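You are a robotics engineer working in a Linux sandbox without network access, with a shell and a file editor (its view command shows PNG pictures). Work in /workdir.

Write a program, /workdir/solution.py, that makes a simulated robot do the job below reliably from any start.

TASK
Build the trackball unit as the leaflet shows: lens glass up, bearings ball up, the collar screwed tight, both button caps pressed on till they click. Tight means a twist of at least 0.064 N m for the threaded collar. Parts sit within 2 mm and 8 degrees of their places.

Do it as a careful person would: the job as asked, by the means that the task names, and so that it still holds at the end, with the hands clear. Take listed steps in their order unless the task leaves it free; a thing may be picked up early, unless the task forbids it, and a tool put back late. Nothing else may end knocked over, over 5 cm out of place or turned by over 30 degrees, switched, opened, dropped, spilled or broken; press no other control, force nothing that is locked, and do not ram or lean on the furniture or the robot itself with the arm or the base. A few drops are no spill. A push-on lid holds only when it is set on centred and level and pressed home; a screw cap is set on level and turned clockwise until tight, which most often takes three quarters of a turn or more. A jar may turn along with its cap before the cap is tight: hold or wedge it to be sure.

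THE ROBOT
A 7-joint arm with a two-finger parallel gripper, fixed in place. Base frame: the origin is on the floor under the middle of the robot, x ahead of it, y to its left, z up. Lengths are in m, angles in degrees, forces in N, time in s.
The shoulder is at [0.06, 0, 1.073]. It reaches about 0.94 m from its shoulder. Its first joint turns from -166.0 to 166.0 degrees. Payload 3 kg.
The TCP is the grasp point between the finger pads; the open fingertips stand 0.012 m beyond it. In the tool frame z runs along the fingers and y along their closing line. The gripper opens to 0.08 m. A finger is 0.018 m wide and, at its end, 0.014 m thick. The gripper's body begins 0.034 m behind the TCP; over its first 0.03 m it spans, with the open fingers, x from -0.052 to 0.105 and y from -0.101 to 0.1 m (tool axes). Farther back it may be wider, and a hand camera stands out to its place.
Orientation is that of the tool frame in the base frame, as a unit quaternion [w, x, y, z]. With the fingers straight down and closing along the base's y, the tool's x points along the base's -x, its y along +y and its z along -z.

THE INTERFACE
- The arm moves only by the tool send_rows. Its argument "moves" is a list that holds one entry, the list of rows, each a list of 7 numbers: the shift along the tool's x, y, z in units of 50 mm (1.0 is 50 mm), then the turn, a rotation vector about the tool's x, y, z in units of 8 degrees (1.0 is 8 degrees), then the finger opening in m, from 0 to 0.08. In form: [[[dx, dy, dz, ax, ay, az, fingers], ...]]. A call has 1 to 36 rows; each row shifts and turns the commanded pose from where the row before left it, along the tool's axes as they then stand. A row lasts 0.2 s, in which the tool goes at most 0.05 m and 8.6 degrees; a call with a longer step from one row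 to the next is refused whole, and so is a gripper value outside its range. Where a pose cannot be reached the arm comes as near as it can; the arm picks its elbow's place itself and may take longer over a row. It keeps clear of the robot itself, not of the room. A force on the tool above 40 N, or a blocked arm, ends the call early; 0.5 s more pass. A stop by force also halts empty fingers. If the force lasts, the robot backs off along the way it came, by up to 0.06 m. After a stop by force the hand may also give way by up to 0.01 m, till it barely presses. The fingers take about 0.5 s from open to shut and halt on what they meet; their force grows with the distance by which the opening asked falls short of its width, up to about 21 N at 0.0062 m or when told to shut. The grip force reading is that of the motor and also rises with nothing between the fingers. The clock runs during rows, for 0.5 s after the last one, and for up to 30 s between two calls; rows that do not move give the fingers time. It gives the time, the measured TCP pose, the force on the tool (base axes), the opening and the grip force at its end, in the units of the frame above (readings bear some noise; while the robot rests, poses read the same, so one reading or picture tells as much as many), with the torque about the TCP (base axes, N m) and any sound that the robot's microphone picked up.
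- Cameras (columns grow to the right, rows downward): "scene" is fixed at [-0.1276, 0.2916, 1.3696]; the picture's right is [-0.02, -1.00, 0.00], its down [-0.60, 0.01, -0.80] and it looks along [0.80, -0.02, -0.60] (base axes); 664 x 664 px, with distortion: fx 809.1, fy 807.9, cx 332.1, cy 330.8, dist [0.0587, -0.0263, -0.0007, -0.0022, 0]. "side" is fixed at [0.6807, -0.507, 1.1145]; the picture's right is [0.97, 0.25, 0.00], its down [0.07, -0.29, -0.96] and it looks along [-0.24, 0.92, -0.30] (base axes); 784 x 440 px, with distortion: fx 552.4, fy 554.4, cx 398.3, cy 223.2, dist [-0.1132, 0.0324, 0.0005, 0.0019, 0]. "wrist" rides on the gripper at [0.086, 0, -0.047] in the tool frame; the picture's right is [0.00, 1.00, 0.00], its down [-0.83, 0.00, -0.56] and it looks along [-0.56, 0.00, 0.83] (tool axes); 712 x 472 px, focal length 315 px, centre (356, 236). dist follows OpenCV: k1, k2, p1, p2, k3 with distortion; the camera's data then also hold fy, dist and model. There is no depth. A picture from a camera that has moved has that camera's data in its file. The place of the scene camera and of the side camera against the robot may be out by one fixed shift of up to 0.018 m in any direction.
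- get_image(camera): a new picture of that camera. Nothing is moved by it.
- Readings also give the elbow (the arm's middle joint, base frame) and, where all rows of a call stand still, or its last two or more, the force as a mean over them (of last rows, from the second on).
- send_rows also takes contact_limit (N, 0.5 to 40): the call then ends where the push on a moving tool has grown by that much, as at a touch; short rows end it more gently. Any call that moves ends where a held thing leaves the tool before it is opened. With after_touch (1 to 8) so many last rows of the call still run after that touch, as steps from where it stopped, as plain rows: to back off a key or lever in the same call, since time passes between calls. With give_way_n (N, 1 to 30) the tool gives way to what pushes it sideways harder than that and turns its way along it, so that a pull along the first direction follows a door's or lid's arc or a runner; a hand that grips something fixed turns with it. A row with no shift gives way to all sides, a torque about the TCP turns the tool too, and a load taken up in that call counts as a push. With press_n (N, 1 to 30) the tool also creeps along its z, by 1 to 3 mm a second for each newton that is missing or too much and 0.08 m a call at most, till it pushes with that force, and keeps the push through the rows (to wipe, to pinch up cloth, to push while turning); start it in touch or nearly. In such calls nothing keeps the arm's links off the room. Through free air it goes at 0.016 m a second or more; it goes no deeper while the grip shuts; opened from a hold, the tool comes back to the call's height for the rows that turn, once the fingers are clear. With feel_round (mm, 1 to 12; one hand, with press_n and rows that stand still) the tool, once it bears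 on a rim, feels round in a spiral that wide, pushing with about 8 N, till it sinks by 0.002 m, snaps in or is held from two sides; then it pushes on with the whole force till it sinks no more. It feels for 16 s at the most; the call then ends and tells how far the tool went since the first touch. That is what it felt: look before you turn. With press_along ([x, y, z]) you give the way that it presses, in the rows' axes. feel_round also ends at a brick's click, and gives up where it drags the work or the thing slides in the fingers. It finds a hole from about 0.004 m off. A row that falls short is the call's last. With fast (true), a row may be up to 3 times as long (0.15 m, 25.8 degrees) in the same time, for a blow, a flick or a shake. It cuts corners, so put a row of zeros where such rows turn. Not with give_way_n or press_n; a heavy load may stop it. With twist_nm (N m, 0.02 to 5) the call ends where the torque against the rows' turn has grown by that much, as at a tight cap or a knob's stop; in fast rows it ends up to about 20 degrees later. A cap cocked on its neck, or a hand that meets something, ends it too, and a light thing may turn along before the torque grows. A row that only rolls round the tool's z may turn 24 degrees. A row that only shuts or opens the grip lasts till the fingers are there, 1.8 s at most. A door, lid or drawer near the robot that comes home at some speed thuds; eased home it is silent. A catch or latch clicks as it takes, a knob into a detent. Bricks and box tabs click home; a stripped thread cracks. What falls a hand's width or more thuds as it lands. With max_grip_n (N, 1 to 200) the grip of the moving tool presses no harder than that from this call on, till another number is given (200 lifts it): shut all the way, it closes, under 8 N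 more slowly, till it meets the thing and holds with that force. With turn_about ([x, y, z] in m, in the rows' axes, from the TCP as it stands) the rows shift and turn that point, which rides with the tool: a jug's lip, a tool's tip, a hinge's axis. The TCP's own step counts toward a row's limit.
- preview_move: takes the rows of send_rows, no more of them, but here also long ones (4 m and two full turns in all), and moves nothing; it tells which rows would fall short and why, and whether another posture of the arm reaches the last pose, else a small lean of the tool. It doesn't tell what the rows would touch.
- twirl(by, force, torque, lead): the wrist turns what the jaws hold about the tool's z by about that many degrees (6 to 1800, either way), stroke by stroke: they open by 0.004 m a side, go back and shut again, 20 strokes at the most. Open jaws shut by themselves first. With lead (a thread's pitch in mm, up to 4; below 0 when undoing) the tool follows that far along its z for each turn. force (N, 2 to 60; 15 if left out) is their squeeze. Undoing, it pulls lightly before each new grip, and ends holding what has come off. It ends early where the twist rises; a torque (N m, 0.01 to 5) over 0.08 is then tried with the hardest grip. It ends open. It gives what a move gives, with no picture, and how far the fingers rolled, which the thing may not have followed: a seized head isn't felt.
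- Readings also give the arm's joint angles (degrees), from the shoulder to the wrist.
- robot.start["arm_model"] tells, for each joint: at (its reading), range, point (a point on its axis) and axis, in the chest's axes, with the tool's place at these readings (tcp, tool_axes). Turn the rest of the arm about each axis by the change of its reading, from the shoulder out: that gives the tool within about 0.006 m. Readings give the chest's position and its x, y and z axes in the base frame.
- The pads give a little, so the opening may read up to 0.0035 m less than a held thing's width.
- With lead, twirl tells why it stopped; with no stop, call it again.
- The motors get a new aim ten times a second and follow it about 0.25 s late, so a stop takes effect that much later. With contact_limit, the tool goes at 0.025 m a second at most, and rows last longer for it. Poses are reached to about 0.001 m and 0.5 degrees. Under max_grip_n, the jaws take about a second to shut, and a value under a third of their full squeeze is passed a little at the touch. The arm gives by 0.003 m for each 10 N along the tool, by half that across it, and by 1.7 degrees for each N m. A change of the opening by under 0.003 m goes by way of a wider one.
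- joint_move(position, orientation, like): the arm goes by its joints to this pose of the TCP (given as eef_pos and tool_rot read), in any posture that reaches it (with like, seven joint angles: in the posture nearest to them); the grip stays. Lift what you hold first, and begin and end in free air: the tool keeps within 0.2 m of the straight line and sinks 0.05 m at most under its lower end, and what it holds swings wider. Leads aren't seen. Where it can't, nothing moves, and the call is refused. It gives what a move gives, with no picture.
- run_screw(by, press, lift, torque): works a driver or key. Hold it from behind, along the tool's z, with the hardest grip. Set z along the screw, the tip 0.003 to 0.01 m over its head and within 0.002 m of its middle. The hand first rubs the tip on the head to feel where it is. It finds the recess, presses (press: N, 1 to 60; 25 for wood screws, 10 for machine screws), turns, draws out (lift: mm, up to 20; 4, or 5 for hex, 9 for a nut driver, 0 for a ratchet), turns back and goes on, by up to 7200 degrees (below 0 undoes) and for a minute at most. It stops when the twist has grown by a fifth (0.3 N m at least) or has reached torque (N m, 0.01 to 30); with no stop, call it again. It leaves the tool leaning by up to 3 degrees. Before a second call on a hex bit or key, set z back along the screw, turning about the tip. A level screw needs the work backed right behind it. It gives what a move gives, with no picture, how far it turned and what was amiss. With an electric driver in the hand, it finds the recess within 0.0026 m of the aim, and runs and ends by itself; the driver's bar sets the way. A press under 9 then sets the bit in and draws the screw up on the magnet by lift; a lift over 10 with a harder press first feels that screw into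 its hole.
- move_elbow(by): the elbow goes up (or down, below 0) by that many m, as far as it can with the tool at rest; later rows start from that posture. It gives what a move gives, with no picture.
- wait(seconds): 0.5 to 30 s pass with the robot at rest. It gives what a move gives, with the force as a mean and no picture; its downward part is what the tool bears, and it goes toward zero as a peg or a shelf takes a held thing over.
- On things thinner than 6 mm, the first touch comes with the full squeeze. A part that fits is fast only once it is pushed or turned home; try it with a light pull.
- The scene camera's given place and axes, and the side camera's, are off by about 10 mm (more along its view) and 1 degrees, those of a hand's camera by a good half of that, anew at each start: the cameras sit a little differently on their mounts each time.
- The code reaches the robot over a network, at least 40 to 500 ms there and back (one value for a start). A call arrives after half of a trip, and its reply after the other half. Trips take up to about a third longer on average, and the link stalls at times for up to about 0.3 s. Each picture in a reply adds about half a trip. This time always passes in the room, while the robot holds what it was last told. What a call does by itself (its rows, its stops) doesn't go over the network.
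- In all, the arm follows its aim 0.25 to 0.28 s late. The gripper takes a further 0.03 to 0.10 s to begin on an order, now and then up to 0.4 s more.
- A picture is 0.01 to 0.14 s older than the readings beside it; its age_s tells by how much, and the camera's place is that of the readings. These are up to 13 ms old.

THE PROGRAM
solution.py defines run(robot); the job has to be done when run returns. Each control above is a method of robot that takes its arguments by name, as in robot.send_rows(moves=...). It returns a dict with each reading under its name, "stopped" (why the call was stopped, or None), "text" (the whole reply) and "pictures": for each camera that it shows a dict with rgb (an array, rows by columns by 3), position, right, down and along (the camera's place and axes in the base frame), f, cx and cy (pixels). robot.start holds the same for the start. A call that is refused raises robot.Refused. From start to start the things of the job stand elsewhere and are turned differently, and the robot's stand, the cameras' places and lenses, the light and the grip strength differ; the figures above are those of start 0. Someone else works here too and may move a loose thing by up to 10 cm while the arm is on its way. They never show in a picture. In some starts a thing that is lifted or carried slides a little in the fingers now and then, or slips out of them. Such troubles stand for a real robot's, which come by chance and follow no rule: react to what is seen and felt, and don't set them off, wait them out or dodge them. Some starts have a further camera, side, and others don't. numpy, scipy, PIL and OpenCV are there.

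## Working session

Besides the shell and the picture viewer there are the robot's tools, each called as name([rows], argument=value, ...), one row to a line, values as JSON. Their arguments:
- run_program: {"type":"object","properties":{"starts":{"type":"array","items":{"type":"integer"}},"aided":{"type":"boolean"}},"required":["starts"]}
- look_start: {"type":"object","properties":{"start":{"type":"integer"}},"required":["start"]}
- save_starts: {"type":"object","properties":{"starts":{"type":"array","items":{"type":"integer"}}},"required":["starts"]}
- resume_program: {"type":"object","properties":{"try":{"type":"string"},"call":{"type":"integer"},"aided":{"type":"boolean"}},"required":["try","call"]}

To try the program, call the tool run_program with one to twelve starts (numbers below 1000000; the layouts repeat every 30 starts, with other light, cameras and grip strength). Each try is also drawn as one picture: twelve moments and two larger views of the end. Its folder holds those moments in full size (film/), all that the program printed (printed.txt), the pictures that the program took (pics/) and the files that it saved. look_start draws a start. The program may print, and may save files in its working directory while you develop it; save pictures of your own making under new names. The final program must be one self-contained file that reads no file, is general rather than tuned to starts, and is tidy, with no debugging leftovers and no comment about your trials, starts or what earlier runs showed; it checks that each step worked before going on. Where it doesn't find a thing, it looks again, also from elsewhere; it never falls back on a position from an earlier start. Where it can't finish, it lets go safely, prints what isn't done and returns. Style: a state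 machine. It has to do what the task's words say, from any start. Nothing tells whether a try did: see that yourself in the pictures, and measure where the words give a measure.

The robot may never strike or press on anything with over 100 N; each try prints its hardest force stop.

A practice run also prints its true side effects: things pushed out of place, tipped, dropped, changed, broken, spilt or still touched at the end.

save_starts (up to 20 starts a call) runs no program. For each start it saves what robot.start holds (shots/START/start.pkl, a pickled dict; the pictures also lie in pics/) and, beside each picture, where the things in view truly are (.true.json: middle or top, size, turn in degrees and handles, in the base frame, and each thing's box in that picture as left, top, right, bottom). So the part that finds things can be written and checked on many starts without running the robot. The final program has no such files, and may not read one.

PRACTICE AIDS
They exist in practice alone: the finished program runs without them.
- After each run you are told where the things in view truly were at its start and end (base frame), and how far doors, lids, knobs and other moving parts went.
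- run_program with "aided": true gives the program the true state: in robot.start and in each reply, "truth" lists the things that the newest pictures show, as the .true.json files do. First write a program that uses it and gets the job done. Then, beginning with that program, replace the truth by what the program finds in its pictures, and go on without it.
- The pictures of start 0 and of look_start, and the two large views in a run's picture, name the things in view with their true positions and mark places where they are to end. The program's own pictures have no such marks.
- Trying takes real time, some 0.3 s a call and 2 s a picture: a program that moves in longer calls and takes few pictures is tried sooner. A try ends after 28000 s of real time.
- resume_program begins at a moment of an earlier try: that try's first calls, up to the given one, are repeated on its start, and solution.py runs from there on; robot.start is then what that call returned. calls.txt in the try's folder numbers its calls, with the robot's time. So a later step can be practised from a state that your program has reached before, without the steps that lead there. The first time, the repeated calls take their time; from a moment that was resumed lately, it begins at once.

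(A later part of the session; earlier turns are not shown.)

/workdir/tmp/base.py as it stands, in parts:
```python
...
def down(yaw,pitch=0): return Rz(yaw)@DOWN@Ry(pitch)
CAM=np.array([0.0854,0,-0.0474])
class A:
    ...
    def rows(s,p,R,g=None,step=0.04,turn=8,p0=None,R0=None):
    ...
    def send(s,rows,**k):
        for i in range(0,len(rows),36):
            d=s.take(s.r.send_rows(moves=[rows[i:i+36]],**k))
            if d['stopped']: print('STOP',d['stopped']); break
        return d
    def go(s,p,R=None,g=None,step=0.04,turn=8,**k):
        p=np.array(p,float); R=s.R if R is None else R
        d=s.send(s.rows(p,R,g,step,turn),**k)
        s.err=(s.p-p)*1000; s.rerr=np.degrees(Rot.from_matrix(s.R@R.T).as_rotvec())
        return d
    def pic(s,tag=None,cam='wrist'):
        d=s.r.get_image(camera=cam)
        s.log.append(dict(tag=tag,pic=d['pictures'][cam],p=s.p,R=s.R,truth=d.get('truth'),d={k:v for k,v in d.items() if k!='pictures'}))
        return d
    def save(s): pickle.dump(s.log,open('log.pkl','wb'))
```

run_program(starts=[0], aided=true)

```text
start 0: the program ran to its end; ended at 65 s after 60 calls; force stops 0; side effects: none; picture: runs/003_start0/film.png
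truly, at the start (base frame, m): weighted foot middle [0.545, 0.311, 0.757], turned -52.0 degrees; blue sensor board middle [0.435, 0.516, 0.755], turned -22.0 degrees; bearing carrier middle [0.651, 0.224, 0.747], turned 173.0 degrees; lens barrel middle [0.408, 0.433, 0.751], turned 70.0 degrees; ball bearing unit middle [0.397, 0.292, 0.748], turned -163.0 degrees; ball bearing unit middle [0.549, 0.204, 0.748], turned 12.0 degrees; ball bearing unit middle [0.42, 0.27, 0.748], turned 105.0 degrees; red ball middle [0.364, 0.368, 0.757], turned 116.0 degrees; threaded collar middle [0.718, 0.269, 0.766], turned 57.0 degrees; button cap middle [0.759, 0.098, 0.746], turned -60.0 degrees; button cap middle [0.641, 0.374, 0.746], turned 42.0 degrees
truly, at the end (base frame, m): weighted foot middle [0.545, 0.311, 0.757], turned -52.0 degrees; blue sensor board middle [0.435, 0.516, 0.755], turned -22.0 degrees; bearing carrier middle [0.651, 0.224, 0.747], turned 173.0 degrees; lens barrel middle [0.408, 0.433, 0.751], turned 70.0 degrees; ball bearing unit middle [0.397, 0.292, 0.748], turned -163.0 degrees; ball bearing unit middle [0.549, 0.204, 0.748], turned 12.0 degrees; ball bearing unit middle [0.42, 0.27, 0.748], turned 105.0 degrees; red ball middle [0.364, 0.368, 0.757], turned 116.0 degrees; threaded collar middle [0.718, 0.269, 0.766], turned 57.0 degrees; button cap middle [0.694, 0.063, 0.746], turned -62.0 degrees; button cap middle [0.641, 0.374, 0.746], turned 42.0 degrees; leaflet middle [0.734, 0.487, 0.873], turned -50.0 degrees; small parts tray middle [0.446, 0.468, 0.746], turned -42.0 degrees
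 -0.3, 0.1]
wrist_torque: [-0.01, 0.01, 0.02]
grip_width: 0.08
finger_force: 0.1
joint angles: [20.2, 2.5, 14.1, 126.8, -0.7, 51.0, -10.3]
elbow: [0.1418, 0.05, 1.3838]
joints allow a turn about the tool's z of: [130.0, -190.0]
chest position: [0.0001, 0.0001, 1.0729]
chest axes: [[1.0, 0.0, 0.0], [0.0, 1.0, -0.0001], [0.0, 0.0001, 1.0]] ['stopped', 'text', 'time_s', 'eef_pos', 'tool_rot', 'wrist_force', 'wrist_torque', 'grip_width', 'finger_force', 'joint angles', 'elbow', "joints allow a turn about the tool's z of", 'chest position', 'chest axes', 'truth', 'pictures'] [] [ 0.9 -0.1 -0.4] [-0.04384208  0.10584416  0.02822529]
taken ['stopped', 'text', 'taken', 'truth', 'pictures']
[-1.74  1.14  1.  ] [ 0.00115894  0.03385278 -0.09118459] [7.5, 36.5, 19.4, 113.5, 6.4, 4.1, -30.7]
[ 0.66 -1.46  0.7 ] [-0.21320635  0.18466564  0.00635095] [11.9, 32.6, 16.5, 102.6, 5.0, 18.0, -25.7]
[ 0.9 -0.2 -1.2] [ 0.00482047 -0.47606084 -0.25137112] [25.3, 32.5, 10.9, 120.6, 4.1, -2.4, -16.0]
[0.1 0.5 0.2] [0.33415613 0.01991826 0.12422833] [26.8, 27.8, 10.3, 110.4, 3.5, 12.4, -13.7]
[-0.16 -0.34 -0.5 ] [-0.01489563 -0.00489015  0.05342437] [48.2, 30.9, -1.8, 122.7, 1.0, -3.6, 0.9]
[-0.56 -0.94 -0.6 ] [-0.22937624  0.14599354  0.15104062] [47.9, 26.2, -1.8, 112.6, 0.5, 11.5, 0.9]
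weighted foot [ 0.8 -0.5 -0.5] [ 0.02567617 -0.36129111  0.38950988] [37.3, 30.6, -4.4, 120.9, 4.5, 28.3, -15.8]
blue sensor board [-0.4  1.3  1. ] [-0.06202577 -0.14974346 -0.07764854] [55.1, 40.0, -1.1, 105.8, 1.0, 34.1, 8.6]
bearing carrier [1.4 0.3 0.5] [ 0.14962888 -0.06197831  0.13401807] [25.9, 40.0, -5.2, 106.9, 6.3, 33.4, -28.5]
lens barrel [-0.7  0.4  0.5] [0.44160158 0.43096214 0.28379744] [51.2, 30.5, 0.1, 124.8, 1.2, 24.7, 4.8]
ball bearing unit [0.1 1.1 0.4] [-0.2116881  -0.08768408  0.02822526] [44.9, 20.2, -3.1, 145.8, 3.7, 14.1, -6.6]
ball bearing unit [-0.5  0.4 -1.2] [-0.19349715  0.16781919 -0.2272685 ] [31.4, 28.5, -7.5, 129.7, 9.3, 22.5, -28.7]
ball bearing unit [1.  1.1 1.4] [ 0.14971933 -0.06201578 -0.3332229 ] [40.7, 20.4, -3.0, 145.2, 4.7, 14.2, -11.2]
red ball [0.2 0.3 0.9] [0.01815301 0.25543222 0.13401793] [51.7, 19.9, -1.1, 140.8, 1.6, 19.4, 4.1]
threaded collar [0.6 0.4 1.2] [ 0.04383508 -0.10582725 -0.2272688 ] [27.2, 47.2, -6.0, 86.3, 5.9, 46.7, -25.8]
button cap [-0.3 -0.6  0.7] [ 0.04384208 -0.10584416  0.02822529] [13.9, 50.7, -7.2, 86.8, 8.1, 42.9, -41.6]
button cap [0.8 1.7 1.2] [-0.10584416 -0.04384208  0.02822529] [36.3, 48.4, -4.0, 90.8, 4.5, 41.0, -14.8]
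```

```bash
cd /workdir; ls runs/003_start0 runs/003_start0/pics | head -70; head -20 runs/003_start0/calls.txt; cut -c1-600 runs/003_start0/printed.txt | head -8; python3 - <<'E'
import pickle,cv2,numpy as np
L=pickle.load(open('/workdir/runs/003_start0/log.pkl','rb'))
ims=[l['pic']['rgb'][:,:,::-1] for l in L]
print([l['tag'] for l in L])
lf=[cv2.rotate(i,cv2.ROTATE_180) for i in ims[1:7]]
cv2.imwrite('/workdir/tmp/a.png',np.vstack([np.hstack([lf[5],lf[3],lf[1]]),np.hstack([lf[4],lf[2],lf[0]])]))
E
```

```text
runs/003_start0:
calls.txt
film
film.png
log.pkl
pics
printed.txt
solution.py

runs/003_start0/pics:
000_scene.json
000_scene.png
000_side.json
000_side.png
000_wrist.json
000_wrist.png
002_wrist.json
002_wrist.png
005_wrist.json
005_wrist.png
007_wrist.json
007_wrist.png
009_wrist.json
009_wrist.png
012_wrist.json
012_wrist.png
014_wrist.json
014_wrist.png
016_wrist.json
016_wrist.png
022_wrist.json
022_wrist.png
027_wrist.json
027_wrist.png
032_wrist.json
032_wrist.png
037_wrist.json
037_wrist.png
041_wrist.json
041_wrist.png
046_wrist.json
046_wrist.png
050_wrist.json
050_wrist.png
055_wrist.json
055_wrist.png
060_wrist.json
060_wrist.png
064_wrist.json
064_wrist.png
069_wrist.json
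069_wrist.png
1 2.8 s send_rows
2 2.9 s get_image
3 5.5 s send_rows
4 5.6 s get_image
5 6.9 s send_rows
6 7.0 s get_image
7 8.4 s send_rows
8 8.5 s get_image
9 10.6 s send_rows
10 10.7 s get_image
11 12.2 s send_rows
12 12.2 s get_image
13 13.5 s send_rows
14 13.6 s get_image
15 16.3 s send_rows
16 17.6 s send_rows
17 18.7 s send_rows
18 19.7 s send_rows
19 19.8 s get_image
20 20.9 s send_rows
[{'name': 'weighted foot', 'centre': [0.545, 0.311, 0.757], 'size': [0.128, 0.076, 0.035], 'yaw': -52.0, 'tilt': 0, 'foot_top_z': [0.74, 0.775]}, {'name': 'blue sensor board', 'centre': [0.435, 0.516, 0.755], 'size': [0.044, 0.044, 0.005], 'yaw': -22.0, 'tilt': 0, 'foot_top_z': [0.753, 0.758]}, {'name': 'bearing carrier', 'centre': [0.651, 0.224, 0.747], 'size': [0.044, 0.044, 0.014], 'yaw': 173.0, 'tilt': 0, 'foot_top_z': [0.74, 0.754]}, {'name': 'lens barrel', 'centre': [0.408, 0.433, 0.751], 'size': [0.012, 0.012, 0.014], 'yaw': 70.0, 'tilt': 0, 'foot_top_z': [0.744, 0.757]}, {'name': 'ball
time_s: 2.8
eef_pos: [0.5009, 0.2999, 0.9996]
tool_rot: [-0.001, -0.383, 0.924, 0.0]
wrist_force: [0.1, -0.3, 0.1]
wrist_torque: [-0.01, 0.01, 0.02]
grip_width: 0.08
finger_force: 0.1
['over', 'leaf', 'leaf', 'leaf', 'leaf', 'leaf', 'leaf', 'weighted foot', 'blue sensor board', 'bearing carrier', 'lens barrel', 'ball bearing unit', 'ball bearing unit', 'ball bearing unit', 'red ball', 'threaded collar', 'button cap', 'button cap']
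```

View /workdir/tmp/a.png

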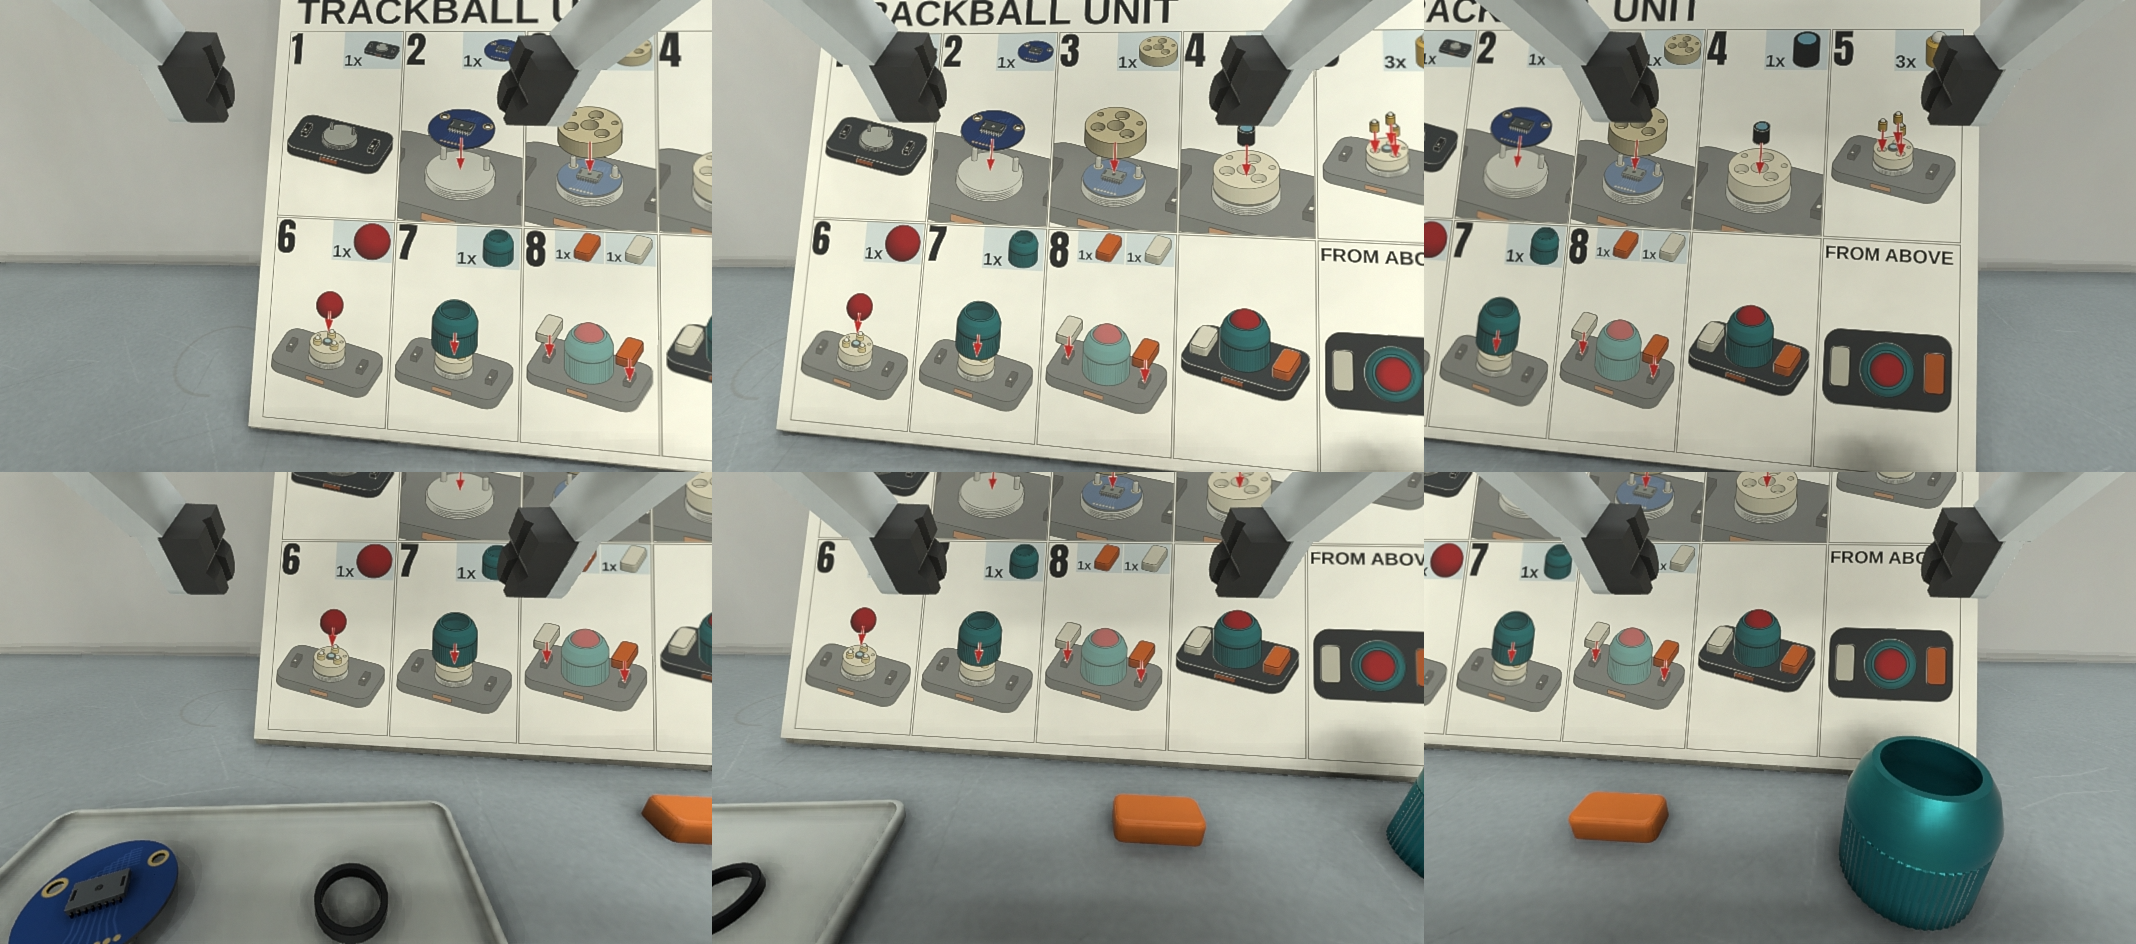

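```bash
cd /workdir; python3 - <<'E'
import pickle,cv2,numpy as np
L=pickle.load(open('/workdir/runs/003_start0/log.pkl','rb'))
ims=[l['pic']['rgb'][:,:,::-1] for l in L]
cr=[cv2.resize(cv2.rotate(i[190:430,236:476],cv2.ROTATE_180),None,fx=2.5,fy=2.5,interpolation=cv2.INTER_CUBIC) for i in ims]
cv2.imwrite('/workdir/tmp/a.png',np.vstack([np.hstack([cr[7],cr[8],cr[9]]),np.hstack([cr[10],cr[11],cr[15]])]))
cv2.imwrite('/workdir/tmp/b.png',cv2.resize(ims[7],None,fx=2,fy=2,interpolation=cv2.INTER_CUBIC))
print(L[7]['truth'])
E
```

```text
[{'name': 'weighted foot', 'centre': [0.545, 0.311, 0.757], 'size': [0.128, 0.076, 0.035], 'yaw': -52.0, 'tilt': 0, 'foot_top_z': [0.74, 0.775]}, {'name': 'blue sensor board', 'centre': [0.435, 0.516, 0.755], 'size': [0.044, 0.044, 0.005], 'yaw': -22.0, 'tilt': 0, 'foot_top_z': [0.753, 0.758]}, {'name': 'bearing carrier', 'centre': [0.651, 0.224, 0.747], 'size': [0.044, 0.044, 0.014], 'yaw': 173.0, 'tilt': 0, 'foot_top_z': [0.74, 0.754]}, {'name': 'lens barrel', 'centre': [0.408, 0.433, 0.751], 'size': [0.012, 0.012, 0.014], 'yaw': 70.0, 'tilt': 0, 'foot_top_z': [0.744, 0.757]}, {'name': 'ball bearing unit', 'centre': [0.397, 0.292, 0.748], 'size': [0.01, 0.01, 0.016], 'yaw': -163.0, 'tilt': 0, 'foot_top_z': [0.74, 0.756]}, {'name': 'ball bearing unit', 'centre': [0.549, 0.204, 0.748], 'size': [0.01, 0.01, 0.016], 'yaw': 12.0, 'tilt': 0, 'foot_top_z': [0.74, 0.756]}, {'name': 'ball bearing unit', 'centre': [0.42, 0.27, 0.748], 'size': [0.01, 0.01, 0.016], 'yaw': 105.0, 'tilt': 0, 'foot_top_z': [0.74, 0.756]}, {'name': 'red ball', 'centre': [0.364, 0.368, 0.757], 'size': [0.034, 0.034, 0.034], 'yaw': 116.0, 'tilt': 0, 'foot_top_z': [0.74, 0.774]}, {'name': 'threaded collar', 'centre': [0.718, 0.269, 0.766], 'size': [0.054, 0.054, 0.052], 'yaw':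 57.0, 'tilt': 0, 'foot_top_z': [0.74, 0.792]}, {'name': 'button cap', 'centre': [0.759, 0.098, 0.746], 'size': [0.02, 0.04, 0.012], 'yaw': -60.0, 'tilt': 0, 'foot_top_z': [0.74, 0.752]}, {'name': 'button cap', 'centre': [0.641, 0.374, 0.746], 'size': [0.02, 0.04, 0.012], 'yaw': 42.0, 'tilt': 0, 'foot_top_z': [0.74, 0.752]}, {'name': 'small parts tray', 'centre': [0.446, 0.468, 0.746], 'size': [0.18, 0.15, 0.013], 'yaw': -42.0, 'tilt': 0, 'foot_top_z': [0.74, 0.753]}, {'name': 'leaflet', 'centre': [0.734, 0.487, 0.873], 'size': [0.42, 0.193, 0.265], 'yaw': -50.0, 'tilt': 0, 'foot_top_z': [0.74, 1.005]}]
```

View /workdir/tmp/a.png

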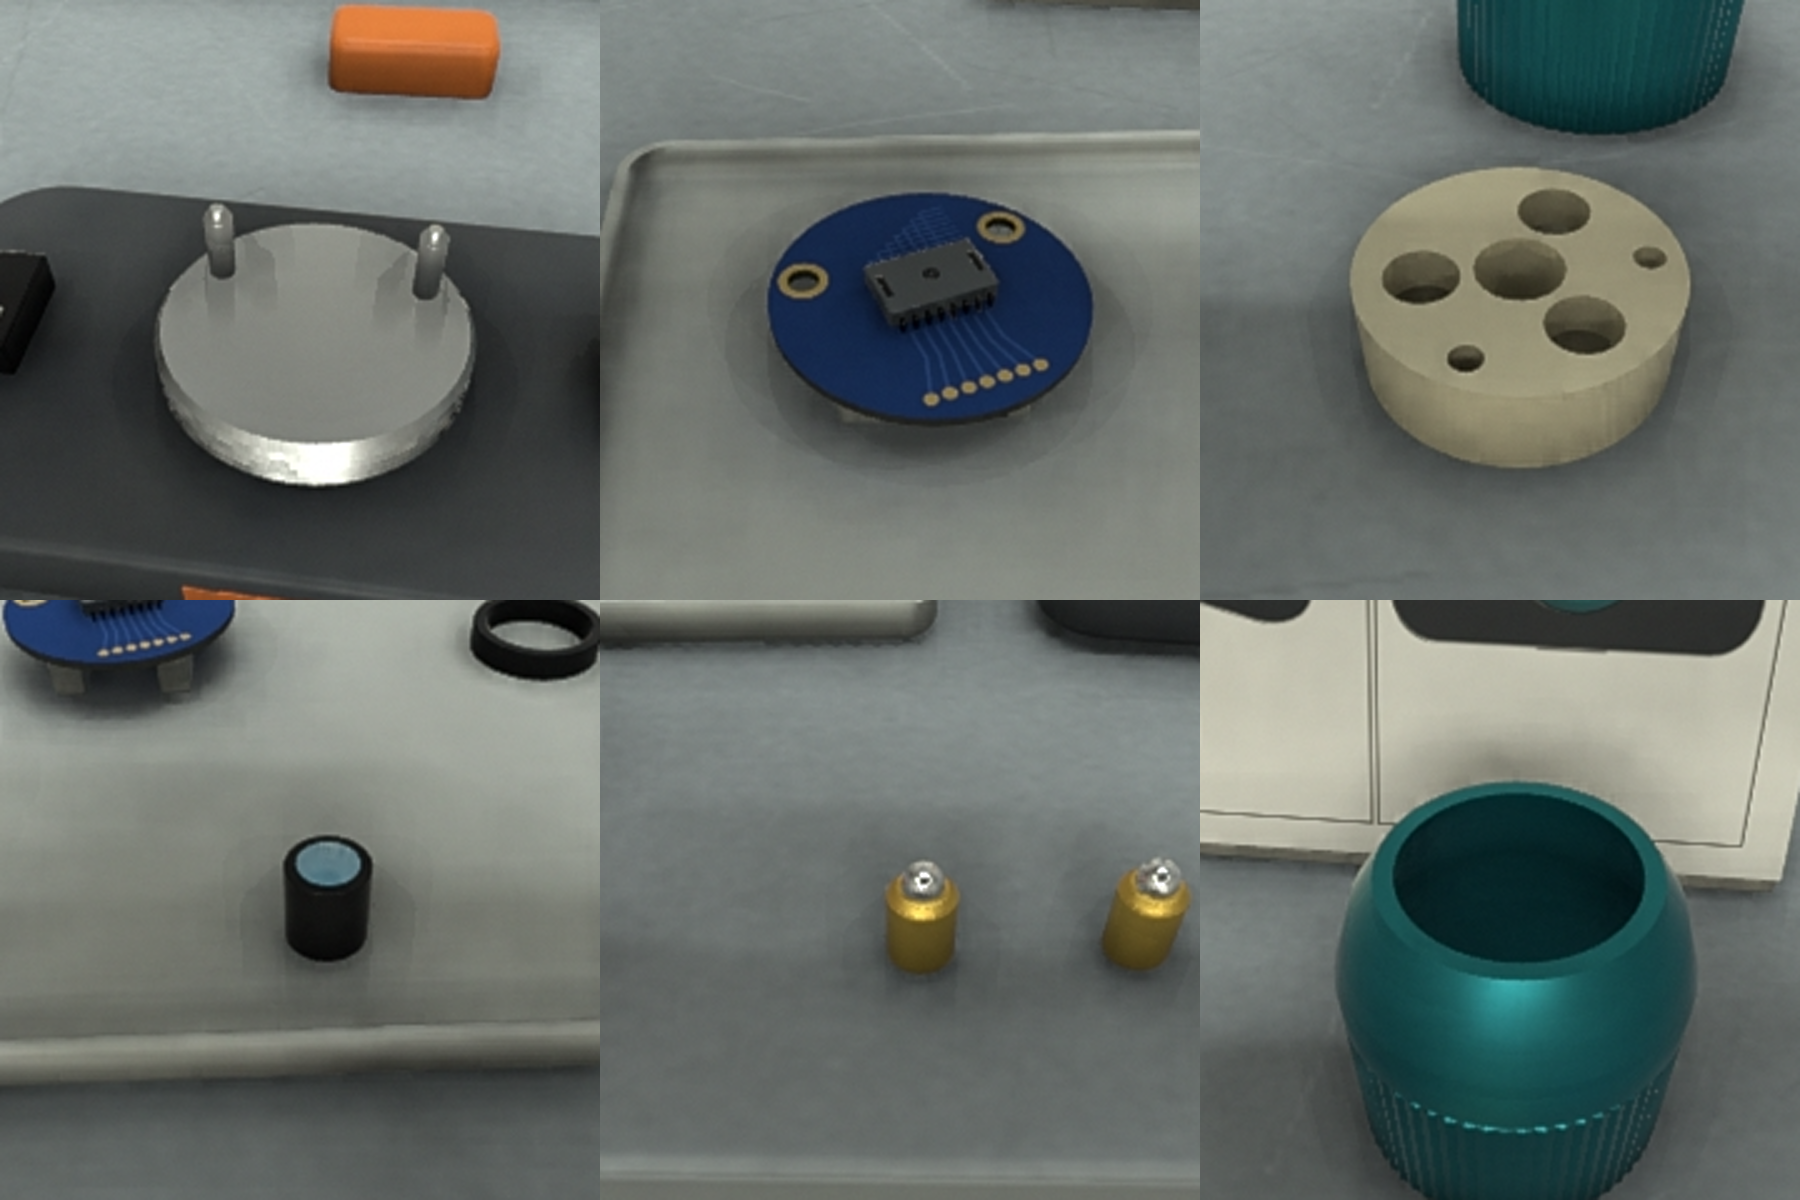

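View /workdir/tmp/b.png

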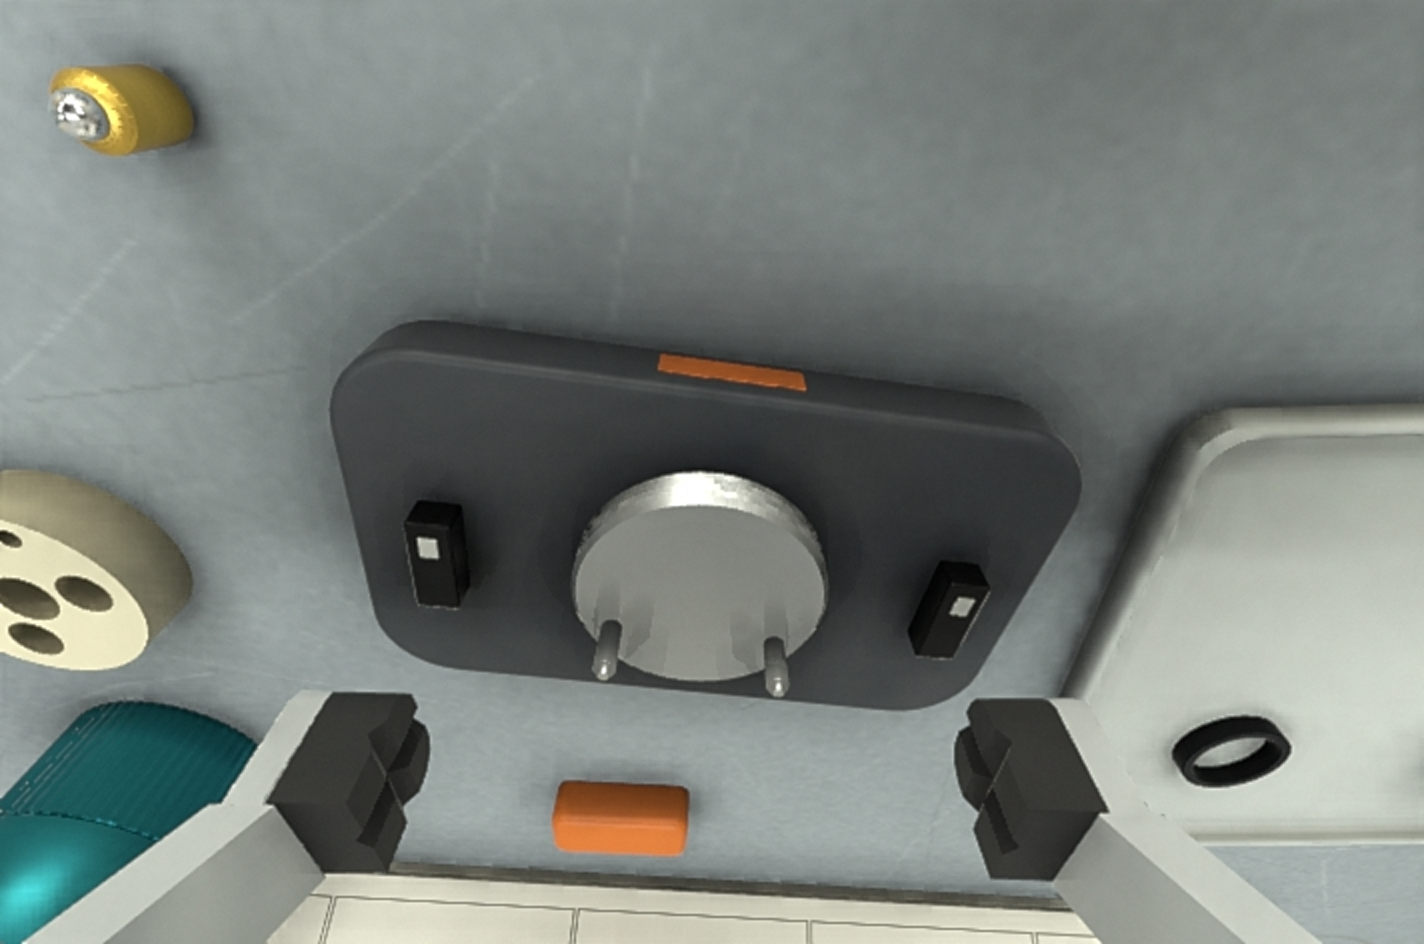

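```bash
cd /workdir; python3 - <<'E'
import json,pickle,numpy as np
for s in range(30):
    T={}
    for c in ['scene','wrist','side']:
        for t in json.load(open(f'shots/{s}/pics/000_{c}.true.json'))['things']:
            T[(t['name'],tuple(t['centre']))]=t
    d=pickle.load(open(f'shots/{s}/start.pkl','rb'))
    sh=np.array(d['chest position'])+d['arm_model']['point'][0]
    nm={'weighted foot':'FOOT','blue sensor board':'brd','bearing carrier':'car','lens barrel':'lens','ball bearing unit':'bb','red ball':'ball','threaded collar':'col','button cap':'cap'}
    print(s,sh.round(3),' '.join(f"{nm[t['name']]}{np.hypot(*(np.array(t['centre'])-sh)[:2]):.3f}" for t in T.values() if t['name'] in nm and (t['name']=='weighted foot' or np.hypot(*(np.array(t['centre'])-sh)[:2])>0.77)), d['joint angles'])
E
```

```text
0 [0.06  0.    1.073] FOOT0.576 [5.5, -12.0, 0.6, 131.9, 0.1, 60.1, 6.0]
1 [0.06  0.    1.073] FOOT0.796 lens0.844 col0.848 [32.3, -12.1, 0.4, 136.9, 0.1, 55.2, 32.6]
2 [0.06  0.    1.073] FOOT0.613 bb0.801 [0.4, -19.3, 1.7, 145.4, 0.7, 53.9, 1.6]
3 [ 0.06  -0.     1.073] FOOT0.643 cap0.774 [60.6, -4.1, 1.0, 124.8, 0.1, 59.4, 61.6]
4 [0.06  0.    1.073] FOOT0.575 [48.1, -11.6, 0.1, 131.5, 0.0, 60.1, 48.2]
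5 [0.06  0.    1.073] FOOT0.672 car0.787 [12.5, -17.6, 0.2, 148.7, 0.1, 49.0, 12.7]
6 [0.06  0.    1.073] FOOT0.622 lens0.812 bb0.820 [69.7, -16.5, 0.3, 137.0, 0.1, 59.5, 70.0]
7 [0.06  0.    1.073] FOOT0.722 bb0.809 cap0.794 [-2.2, -17.3, -1.5, 135.6, -0.5, 61.7, -3.4]
8 [ 0.06  -0.     1.073] FOOT0.753 lens0.869 ball0.808 [50.7, -7.8, 1.1, 125.6, 0.2, 62.1, 51.7]
9 [0.06  0.    1.073] FOOT0.583 cap0.774 [1.4, -21.8, -24.7, 140.7, -10.4, 59.7, -16.5]
10 [0.06  0.    1.073] FOOT0.652 brd0.772 bb0.791 [41.9, -14.7, 0.0, 135.2, 0.0, 59.4, 41.9]
11 [ 0.06  -0.     1.073] FOOT0.695 bb0.792 [3.9, -27.5, 0.6, 144.7, 0.3, 62.8, 4.3]
12 [0.06  0.    1.073] FOOT0.756 brd0.792 cap0.805 [8.6, -13.5, 0.1, 148.1, 0.0, 45.4, 8.6]
13 [0.06  0.    1.073] FOOT0.597 bb0.847 cap0.775 cap0.781 [15.9, -26.6, 1.4, 150.0, 0.8, 56.6, 16.8]
14 [0.06  0.    1.073] FOOT0.801 brd0.793 bb0.821 cap0.832 cap0.770 [-55.6, -21.2, -1.2, 150.2, -0.6, 51.0, -56.3]
15 [ 0.06  -0.     1.073] FOOT0.667 [49.9, -1.0, 0.4, 128.6, 0.0, 52.4, 50.3]
16 [ 0.06  -0.     1.073] FOOT0.726 brd0.780 car0.872 ball0.858 [47.0, 0.2, 0.5, 130.1, 0.0, 49.7, 47.5]
17 [0.06  0.    1.073] FOOT0.691 cap0.800 cap0.779 [59.9, -25.7, 0.8, 157.8, 0.4, 47.9, 60.3]
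18 [ 0.06  -0.     1.073] FOOT0.722 brd0.772 car0.866 lens0.797 bb0.857 ball0.775 [22.5, -25.8, 1.3, 159.0, 0.8, 46.7, 23.1]
19 [0.06  0.    1.073] FOOT0.656 [69.7, -9.9, 16.7, 140.5, 3.7, 49.0, 83.7]
20 [ 0.06  -0.     1.073] FOOT0.688 car0.790 cap0.779 [-2.7, -6.6, 11.3, 132.7, 1.6, 53.8, 7.7]
21 [ 0.06  -0.     1.073] FOOT0.691 [10.0, -32.6, 0.2, 151.3, 0.1, 61.2, 10.1]
22 [0.06  0.    1.073] FOOT0.552 [66.8, -27.9, 23.5, 144.4, 12.2, 62.1, 82.0]
23 [0.06  0.    1.073] FOOT0.573 [44.7, -7.6, 1.3, 126.9, 0.2, 60.7, 45.9]
24 [ 0.06  -0.     1.073] FOOT0.738 brd0.800 car0.843 [-1.3, -8.3, -2.3, 130.6, -0.4, 57.7, -3.4]
25 [0.06  0.    1.073] FOOT0.628 [18.4, -17.9, 0.5, 149.2, 0.2, 48.7, 18.7]
26 [ 0.06  -0.     1.073] FOOT0.616 lens0.803 col0.802 [33.3, -17.7, 1.6, 141.7, 0.6, 56.0, 34.5]
27 [ 0.06  -0.     1.073] FOOT0.584 bb0.791 [44.1, -17.2, 1.8, 141.3, 0.6, 55.9, 45.4]
28 [ 0.06  -0.     1.073] FOOT0.770 [30.6, -17.6, 1.5, 142.4, 0.6, 55.2, 31.7]
29 [ 0.06  -0.     1.073] FOOT0.568 ball0.855 [26.5, -23.5, 0.3, 143.1, 0.1, 60.5, 26.8]
```

```bash
cd /workdir; cat > tmp/e2.py <<'E'
ALONG=np.array([-0.5631,0,0.8264])
def view(a,c,yaw,pitch,dist,tag):
    R=down(yaw,pitch)
    p=np.array(c)-R@(CAM+ALONG*dist)
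    a.go(p,R,turn=8); a.send([[0,0,0,0,0,0,a.g]]); a.pic(tag)
    print(tag,yaw,pitch,a.err,a.rerr,a.d['joint angles'])
def run(robot):
    a=A(robot)
    R=down(45)
    print('pitch sign', (down(0,20)@[1,0,0]))
    a.go([0.5,0.3,0.9],R)
    for tag,c in (('foot',[0.545,0.311,0.765]),('carrier',[0.651,0.224,0.754]),('board',[0.435,0.516,0.755])):
        a.go([a.p[0],a.p[1],0.9]); a.go([c[0]-0.03,c[1]-0.03,0.9],down(-30))
        for yaw,pitch in ((-40,0),(-40,30),(40,30),(40,0),(120,0),(120,30),(200,30),(200,0)):
            view(a,c,yaw,pitch,0.16,tag)
        a.go([a.p[0],a.p[1],0.9],down(100))
    a.go([0.45,0.3,0.9],down(40))
    for tag,c in (('bb',[0.42,0.27,0.75]),('lens',[0.408,0.433,0.752]),('cap',[0.641,0.374,0.75]),('collar',[0.718,0.269,0.785])):
        a.go([a.p[0],a.p[1],0.88]); a.go([c[0]-0.03,c[1]-0.03,0.88],down(20))
        for yaw,pitch in ((10,0),(40,-15),(70,25)) if tag!='cap' else ((25,0),(40,-15),(55,10)):
            view(a,c,yaw,pitch,0.125 if tag!='collar' else 0.14,tag)
    a.go([a.p[0],a.p[1],0.9],down(40))
    a.go([0.6,0.15,0.85],down(20))
    for g in (0.08,0.045,0.02,0.01,0.0):
        a.go(a.p,a.R,g); a.send([[0,0,0,0,0,0,g]]*2); a.pic('fingers'); print(g,a.d['grip_width'],a.d['finger_force'])
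    a.g=0.04
    print('zero rows')
    for i in range(4):
        a.send([[0,0,0,0,0,0,a.g]]); print(a.p,a.d['tool_rot'],a.d['time_s'])
    print('small steps')
    for i in range(6):
        a.send([[0.3/50,0,0,0,0,0,a.g]]); print(a.p,a.d['tool_rot'])
    tgt=np.array([0.6,0.17,0.83])
    for i in range(6):
        a.go(tgt,down(20)); print(a.err,a.rerr)
    print('reach')
    for r in (0.74,0.77,0.785,0.795,0.81):
        tgt=np.array([0.06+r*np.cos(0.2),r*np.sin(0.2),0.82])
        print(robot.preview_move(moves=[a.rows(tgt,down(12))])['text'])
        a.go(tgt,down(12)); print(r,a.err,a.rerr,a.d['joint angles'],a.d['stopped'],a.d['time_s'])
    print(a.d['text'])
    a.save()
E
cat tmp/base.py tmp/e2.py > solution.py; python3 -c "
exec(open('tmp/base.py').read()); print(down(0,20)@[1,0,0], down(0,20)@[0,0,1])"
```

```text
[-0.93969262  0.          0.34202014] [-0.34202014  0.         -0.93969262]
```

run_program(starts=[0])

```text
start 0: the program ran to its end; ended at 172 s after 170 calls; force stops 0; side effects: none; picture: runs/004_start0/film.png
truly, at the start (base frame, m): weighted foot middle [0.545, 0.311, 0.757], turned -52.0 degrees; blue sensor board middle [0.435, 0.516, 0.755], turned -22.0 degrees; bearing carrier middle [0.651, 0.224, 0.747], turned 173.0 degrees; lens barrel middle [0.408, 0.433, 0.751], turned 70.0 degrees; ball bearing unit middle [0.397, 0.292, 0.748], turned -163.0 degrees; ball bearing unit middle [0.549, 0.204, 0.748], turned 12.0 degrees; ball bearing unit middle [0.42, 0.27, 0.748], turned 105.0 degrees; red ball middle [0.364, 0.368, 0.757], turned 116.0 degrees; threaded collar middle [0.718, 0.269, 0.766], turned 57.0 degrees; button cap middle [0.759, 0.098, 0.746], turned -60.0 degrees; button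 cap middle [0.641, 0.374, 0.746], turned 42.0 degrees
truly, at the end (base frame, m): weighted foot middle [0.545, 0.311, 0.757], turned -52.0 degrees; blue sensor board middle [0.435, 0.516, 0.755], turned -22.0 degrees; bearing carrier middle [0.651, 0.224, 0.747], turned 173.0 degrees; lens barrel middle [0.408, 0.433, 0.751], turned 70.0 degrees; ball bearing unit middle [0.397, 0.292, 0.748], turned -163.0 degrees; ball bearing unit middle [0.549, 0.204, 0.748], turned 12.0 degrees; ball bearing unit middle [0.42, 0.27, 0.748], turned 105.0 degrees; red ball middle [0.364, 0.368, 0.757], turned 116.0 degrees; threaded collar middle [0.718, 0.269, 0.766], turned 57.0 degrees; button cap middle [0.759, 0.098, 0.746], turned -60.0 degrees; button cap middle [0.641, 0.374, 0.746], turned 42.0 degrees; leaflet middle [0.734, 0.487, 0.873], turned -50.0 degrees
 0.0
0.045 0.0451 0.0
0.02 0.0203 0.0
0.01 0.0101 0.2
0.0 0.0002 16.9
zero rows
[0.6007 0.1498 0.8493] [0.002, -0.177, 0.984, 0.0] 154.3
[0.6008 0.1498 0.8493] [0.002, -0.177, 0.984, 0.0] 155.2
[0.6008 0.1498 0.8493] [0.002, -0.177, 0.984, 0.0] 156.0
[0.6008 0.1498 0.8493] [0.002, -0.177, 0.984, 0.0] 156.8
small steps
[0.6008 0.1498 0.8493] [0.002, -0.177, 0.984, 0.0]
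[0.6008 0.1498 0.8493] [0.002, -0.177, 0.984, 0.0]
[0.5995 0.1497 0.8492] [0.002, -0.177, 0.984, 0.0]
[0.5996 0.1497 0.8493] [0.002, -0.177, 0.984, 0.0]
[0.5996 0.1497 0.8493] [0.002, -0.177, 0.984, 0.0]
[0.5995 0.1497 0.8493] [0.002, -0.177, 0.984, 0.0]
[ 0.7 -0.1  0.5] [-0.07306031 -0.24562309 -0.18984128]
[0.  0.4 0.3] [-0.05969108  0.33852491 -0.07696657]
[-0.4 -1.  -0.7] [ 0.03979412 -0.22568365 -0.0769667 ]
[-0.2  0.2  0.3] [ 0.05315054  0.35842182 -0.07696655]
[-0.4  0.2  0.2] [ 0.03980552 -0.2257483   0.39441062]
[0.8 0.1 0.4] [ 0.03979412 -0.22568365 -0.0769667 ]
reach
every row is in reach
0.74 [-0.5492676  -0.61530479 -1.5       ] [-0.04788693  0.45561371  0.04798591] [-0.9, 54.1, 17.1, 75.4, -17.1, 53.5, 7.8] None 168.3
every row is in reach
0.77 [ 0.24873506 -1.57538471  0.3       ] [-0.10194281 -0.12588889 -0.06592471] [1.3, 60.6, 16.4, 62.9, -16.8, 58.6, 6.4] None 169.2
every row is in reach
0.785 [-0.05226361  0.64457533 -0.2       ] [-0.08996969 -0.23980451 -0.06592464] [2.8, 65.1, 16.1, 54.4, -16.6, 62.2, 5.6] None 170.1
every row is in reach
0.795 [-0.45292938  1.25788202  0.        ] [0.44408323 0.16195128 0.06001728] [4.0, 69.4, 16.1, 46.1, -15.9, 66.2, 4.3] None 171.0
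would fall short: row 1 (row 1: the arm is stretched; short by 0.005 m and 0.0 degrees; no clear posture reaches the last pose from here; it does with the tool turned by [25.0, -16.0, 0.0] degrees about the base axes)
0.81 [-4.35392805 -1.32215794 -0.4       ] [-0.12598773  0.10202285  0.17401655] [8.0, 79.8, 12.9, 26.0, -13.3, 74.9, 1.7] None 172.1
time_s: 172.1
eef_pos: [0.8495, 0.1596, 0.8196]
tool_rot: [-0.001, -0.106, 0.994, -0.001]
wrist_force: [-1.1, 0.2, -0.1]
wrist_torque: [-0.04, -0.01, -0.03]
grip_width: 0.0401
finger_force: 0.1
joint angles: [8.0, 79.8, 12.9, 26.0, -13.3, 74.9, 1.7]
elbow: [0.3822, 0.063, 1.0511]
out of reach, approached as far as the arm can: row 1 (row 1: the arm is stretched; short by 0.005 m and 0.0 degrees)
joints allow a turn about the tool's z of: [120.0, -210.0]
chest position: [0.0001, -0.0, 1.0729]
chest axes: [[1.0, 0.0001, 0.0], [-0.0001, 1.0, 0.0], [0.0, 0.0, 1.0]]
```

```bash
cd /workdir; cat > tmp/e3.py <<'E'
def run(robot):
    a=A(robot); a.g=0.02
    C=[a.p.copy(),a.R.copy()]
    def mv(dp,n=1,R=None,tag='',still=0,**k):
        p=C[0]+np.array(dp)/1000; R=C[1] if R is None else R
        rows=a.rows(p,R,None,step=(np.linalg.norm(dp)/1000/n*1.0001 if n>1 else 0.04),p0=C[0],R0=C[1])+[[0,0,0,0,0,0,a.g]]*still
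        t=a.d['time_s']; a.send(rows,**k); C[0]=p; C[1]=R
        print(tag,dp,'err',((a.p-p)*1000).round(1),np.degrees(Rot.from_matrix(a.R@R.T).as_rotvec()).round(2),a.d['joint angles'],round(a.d['time_s']-t,1))
    mv(((np.array([0.6,0.0,0.82])-a.p)*1000).round(1),R=down(0))
    for i in range(3): mv([0,0,0],still=3)
    for i in range(10): mv([0.4,0,0])
    for i in range(10): mv([-0.4,0,0])
    for i in range(8): mv([0,0.4,0])
    for i in range(8): mv([0,0,-0.5])
    for i in range(3):
        mv([0,0,10]); mv([0,0,-10])
    for i in range(3):
        mv([0,0,10],n=10); mv([0,0,-10],n=10)
    for i in range(2):
        mv([0,0,10],contact_limit=5); mv([0,0,-10],contact_limit=5)
    for i in range(4): mv([0,0,-2])
    for i in range(4): mv([2,0,0])
E
cat tmp/base.py tmp/e3.py > solution.py; python3 - <<'E'
import pickle,cv2,numpy as np
L=pickle.load(open('/workdir/runs/004_start0/log.pkl','rb'))
F=[l for l in L if l['tag']=='fingers']
ims=[cv2.resize(l['pic']['rgb'][300:,:,::-1],None,fx=2,fy=2,interpolation=cv2.INTER_CUBIC) for l in (F[0],F[2],F[4])]
cv2.imwrite('/workdir/tmp/a.png',np.vstack(ims))
print({k:v for k,v in F[0]['pic'].items() if k!='rgb'})
for l in L[:12]:
    p=l['pic']; Rc=np.array([p['right'],p['down'],p['along']]).T
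    print((l['R'].T@(p['position']-l['p'])*1000).round(2),(l['R'].T@Rc).round(4).ravel())
E
```

```text
{'position': array([0.52  , 0.1198, 0.8961]), 'right': array([-3.484e-01,  9.374e-01, -7.000e-04]), 'down': array([0.7724, 0.2875, 0.5662]), 'along': array([ 0.531 ,  0.1968, -0.8242]), 'f': 315.4, 'cx': 356.0, 'cy': 236.0, 'age_s': 0.036}
[ 8.577e+01 -2.000e-02 -4.718e+01] [-1.100e-03 -8.271e-01 -5.622e-01  1.000e+00 -7.000e-04 -9.000e-04
  3.000e-04 -5.621e-01  8.270e-01]
[ 8.572e+01 -3.000e-02 -4.739e+01] [ 6.000e-04 -8.268e-01 -5.624e-01  1.000e+00  4.000e-04  6.000e-04
 -3.000e-04 -5.624e-01  8.268e-01]
[ 8.603e+01 -2.000e-02 -4.685e+01] [-4.000e-04 -8.261e-01 -5.635e-01  1.000e+00 -4.000e-04 -1.000e-04
 -4.000e-04 -5.634e-01  8.261e-01]
[ 85.59  -0.12 -47.16] [ 2.000e-04 -8.265e-01 -5.630e-01  1.000e+00 -2.000e-04  8.000e-04
 -7.000e-04 -5.629e-01  8.266e-01]
[ 85.52  -0.15 -47.49] [-8.000e-04 -8.280e-01 -5.607e-01  1.000e+00 -5.000e-04 -4.000e-04
  1.000e-04 -5.606e-01  8.280e-01]
[ 8.592e+01  3.000e-02 -4.699e+01] [-5.000e-04 -8.272e-01 -5.619e-01  9.999e-01 -7.000e-04  2.000e-04
 -5.000e-04 -5.619e-01  8.272e-01]
[ 8.586e+01  2.000e-02 -4.723e+01] [-1.000e-04 -8.270e-01 -5.622e-01  1.000e+00 -4.000e-04  3.000e-04
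 -4.000e-04 -5.622e-01  8.270e-01]
[ 86.04   0.25 -47.27] [-1.400e-03 -8.283e-01 -5.603e-01  1.000e+00 -9.000e-04 -1.300e-03
  6.000e-04 -5.603e-01  8.283e-01]
[ 85.88   0.1  -47.47] [ 1.200e-03 -8.265e-01 -5.628e-01  1.000e+00  1.000e-04  1.900e-03
 -1.600e-03 -5.629e-01  8.266e-01]
[ 85.48   0.1  -47.19] [ 6.000e-04 -8.272e-01 -5.620e-01  1.000e+00  2.000e-04  7.000e-04
 -5.000e-04 -5.620e-01  8.272e-01]
[ 85.57   0.11 -47.18] [-1.000e-04 -8.267e-01 -5.626e-01  1.000e+00  6.000e-04 -1.000e-03
  1.100e-03 -5.626e-01  8.267e-01]
[ 85.52   0.19 -47.3 ] [-1.500e-03 -8.268e-01 -5.624e-01  1.000e+00 -1.600e-03 -5.000e-04
 -5.000e-04 -5.624e-01  8.268e-01]
```

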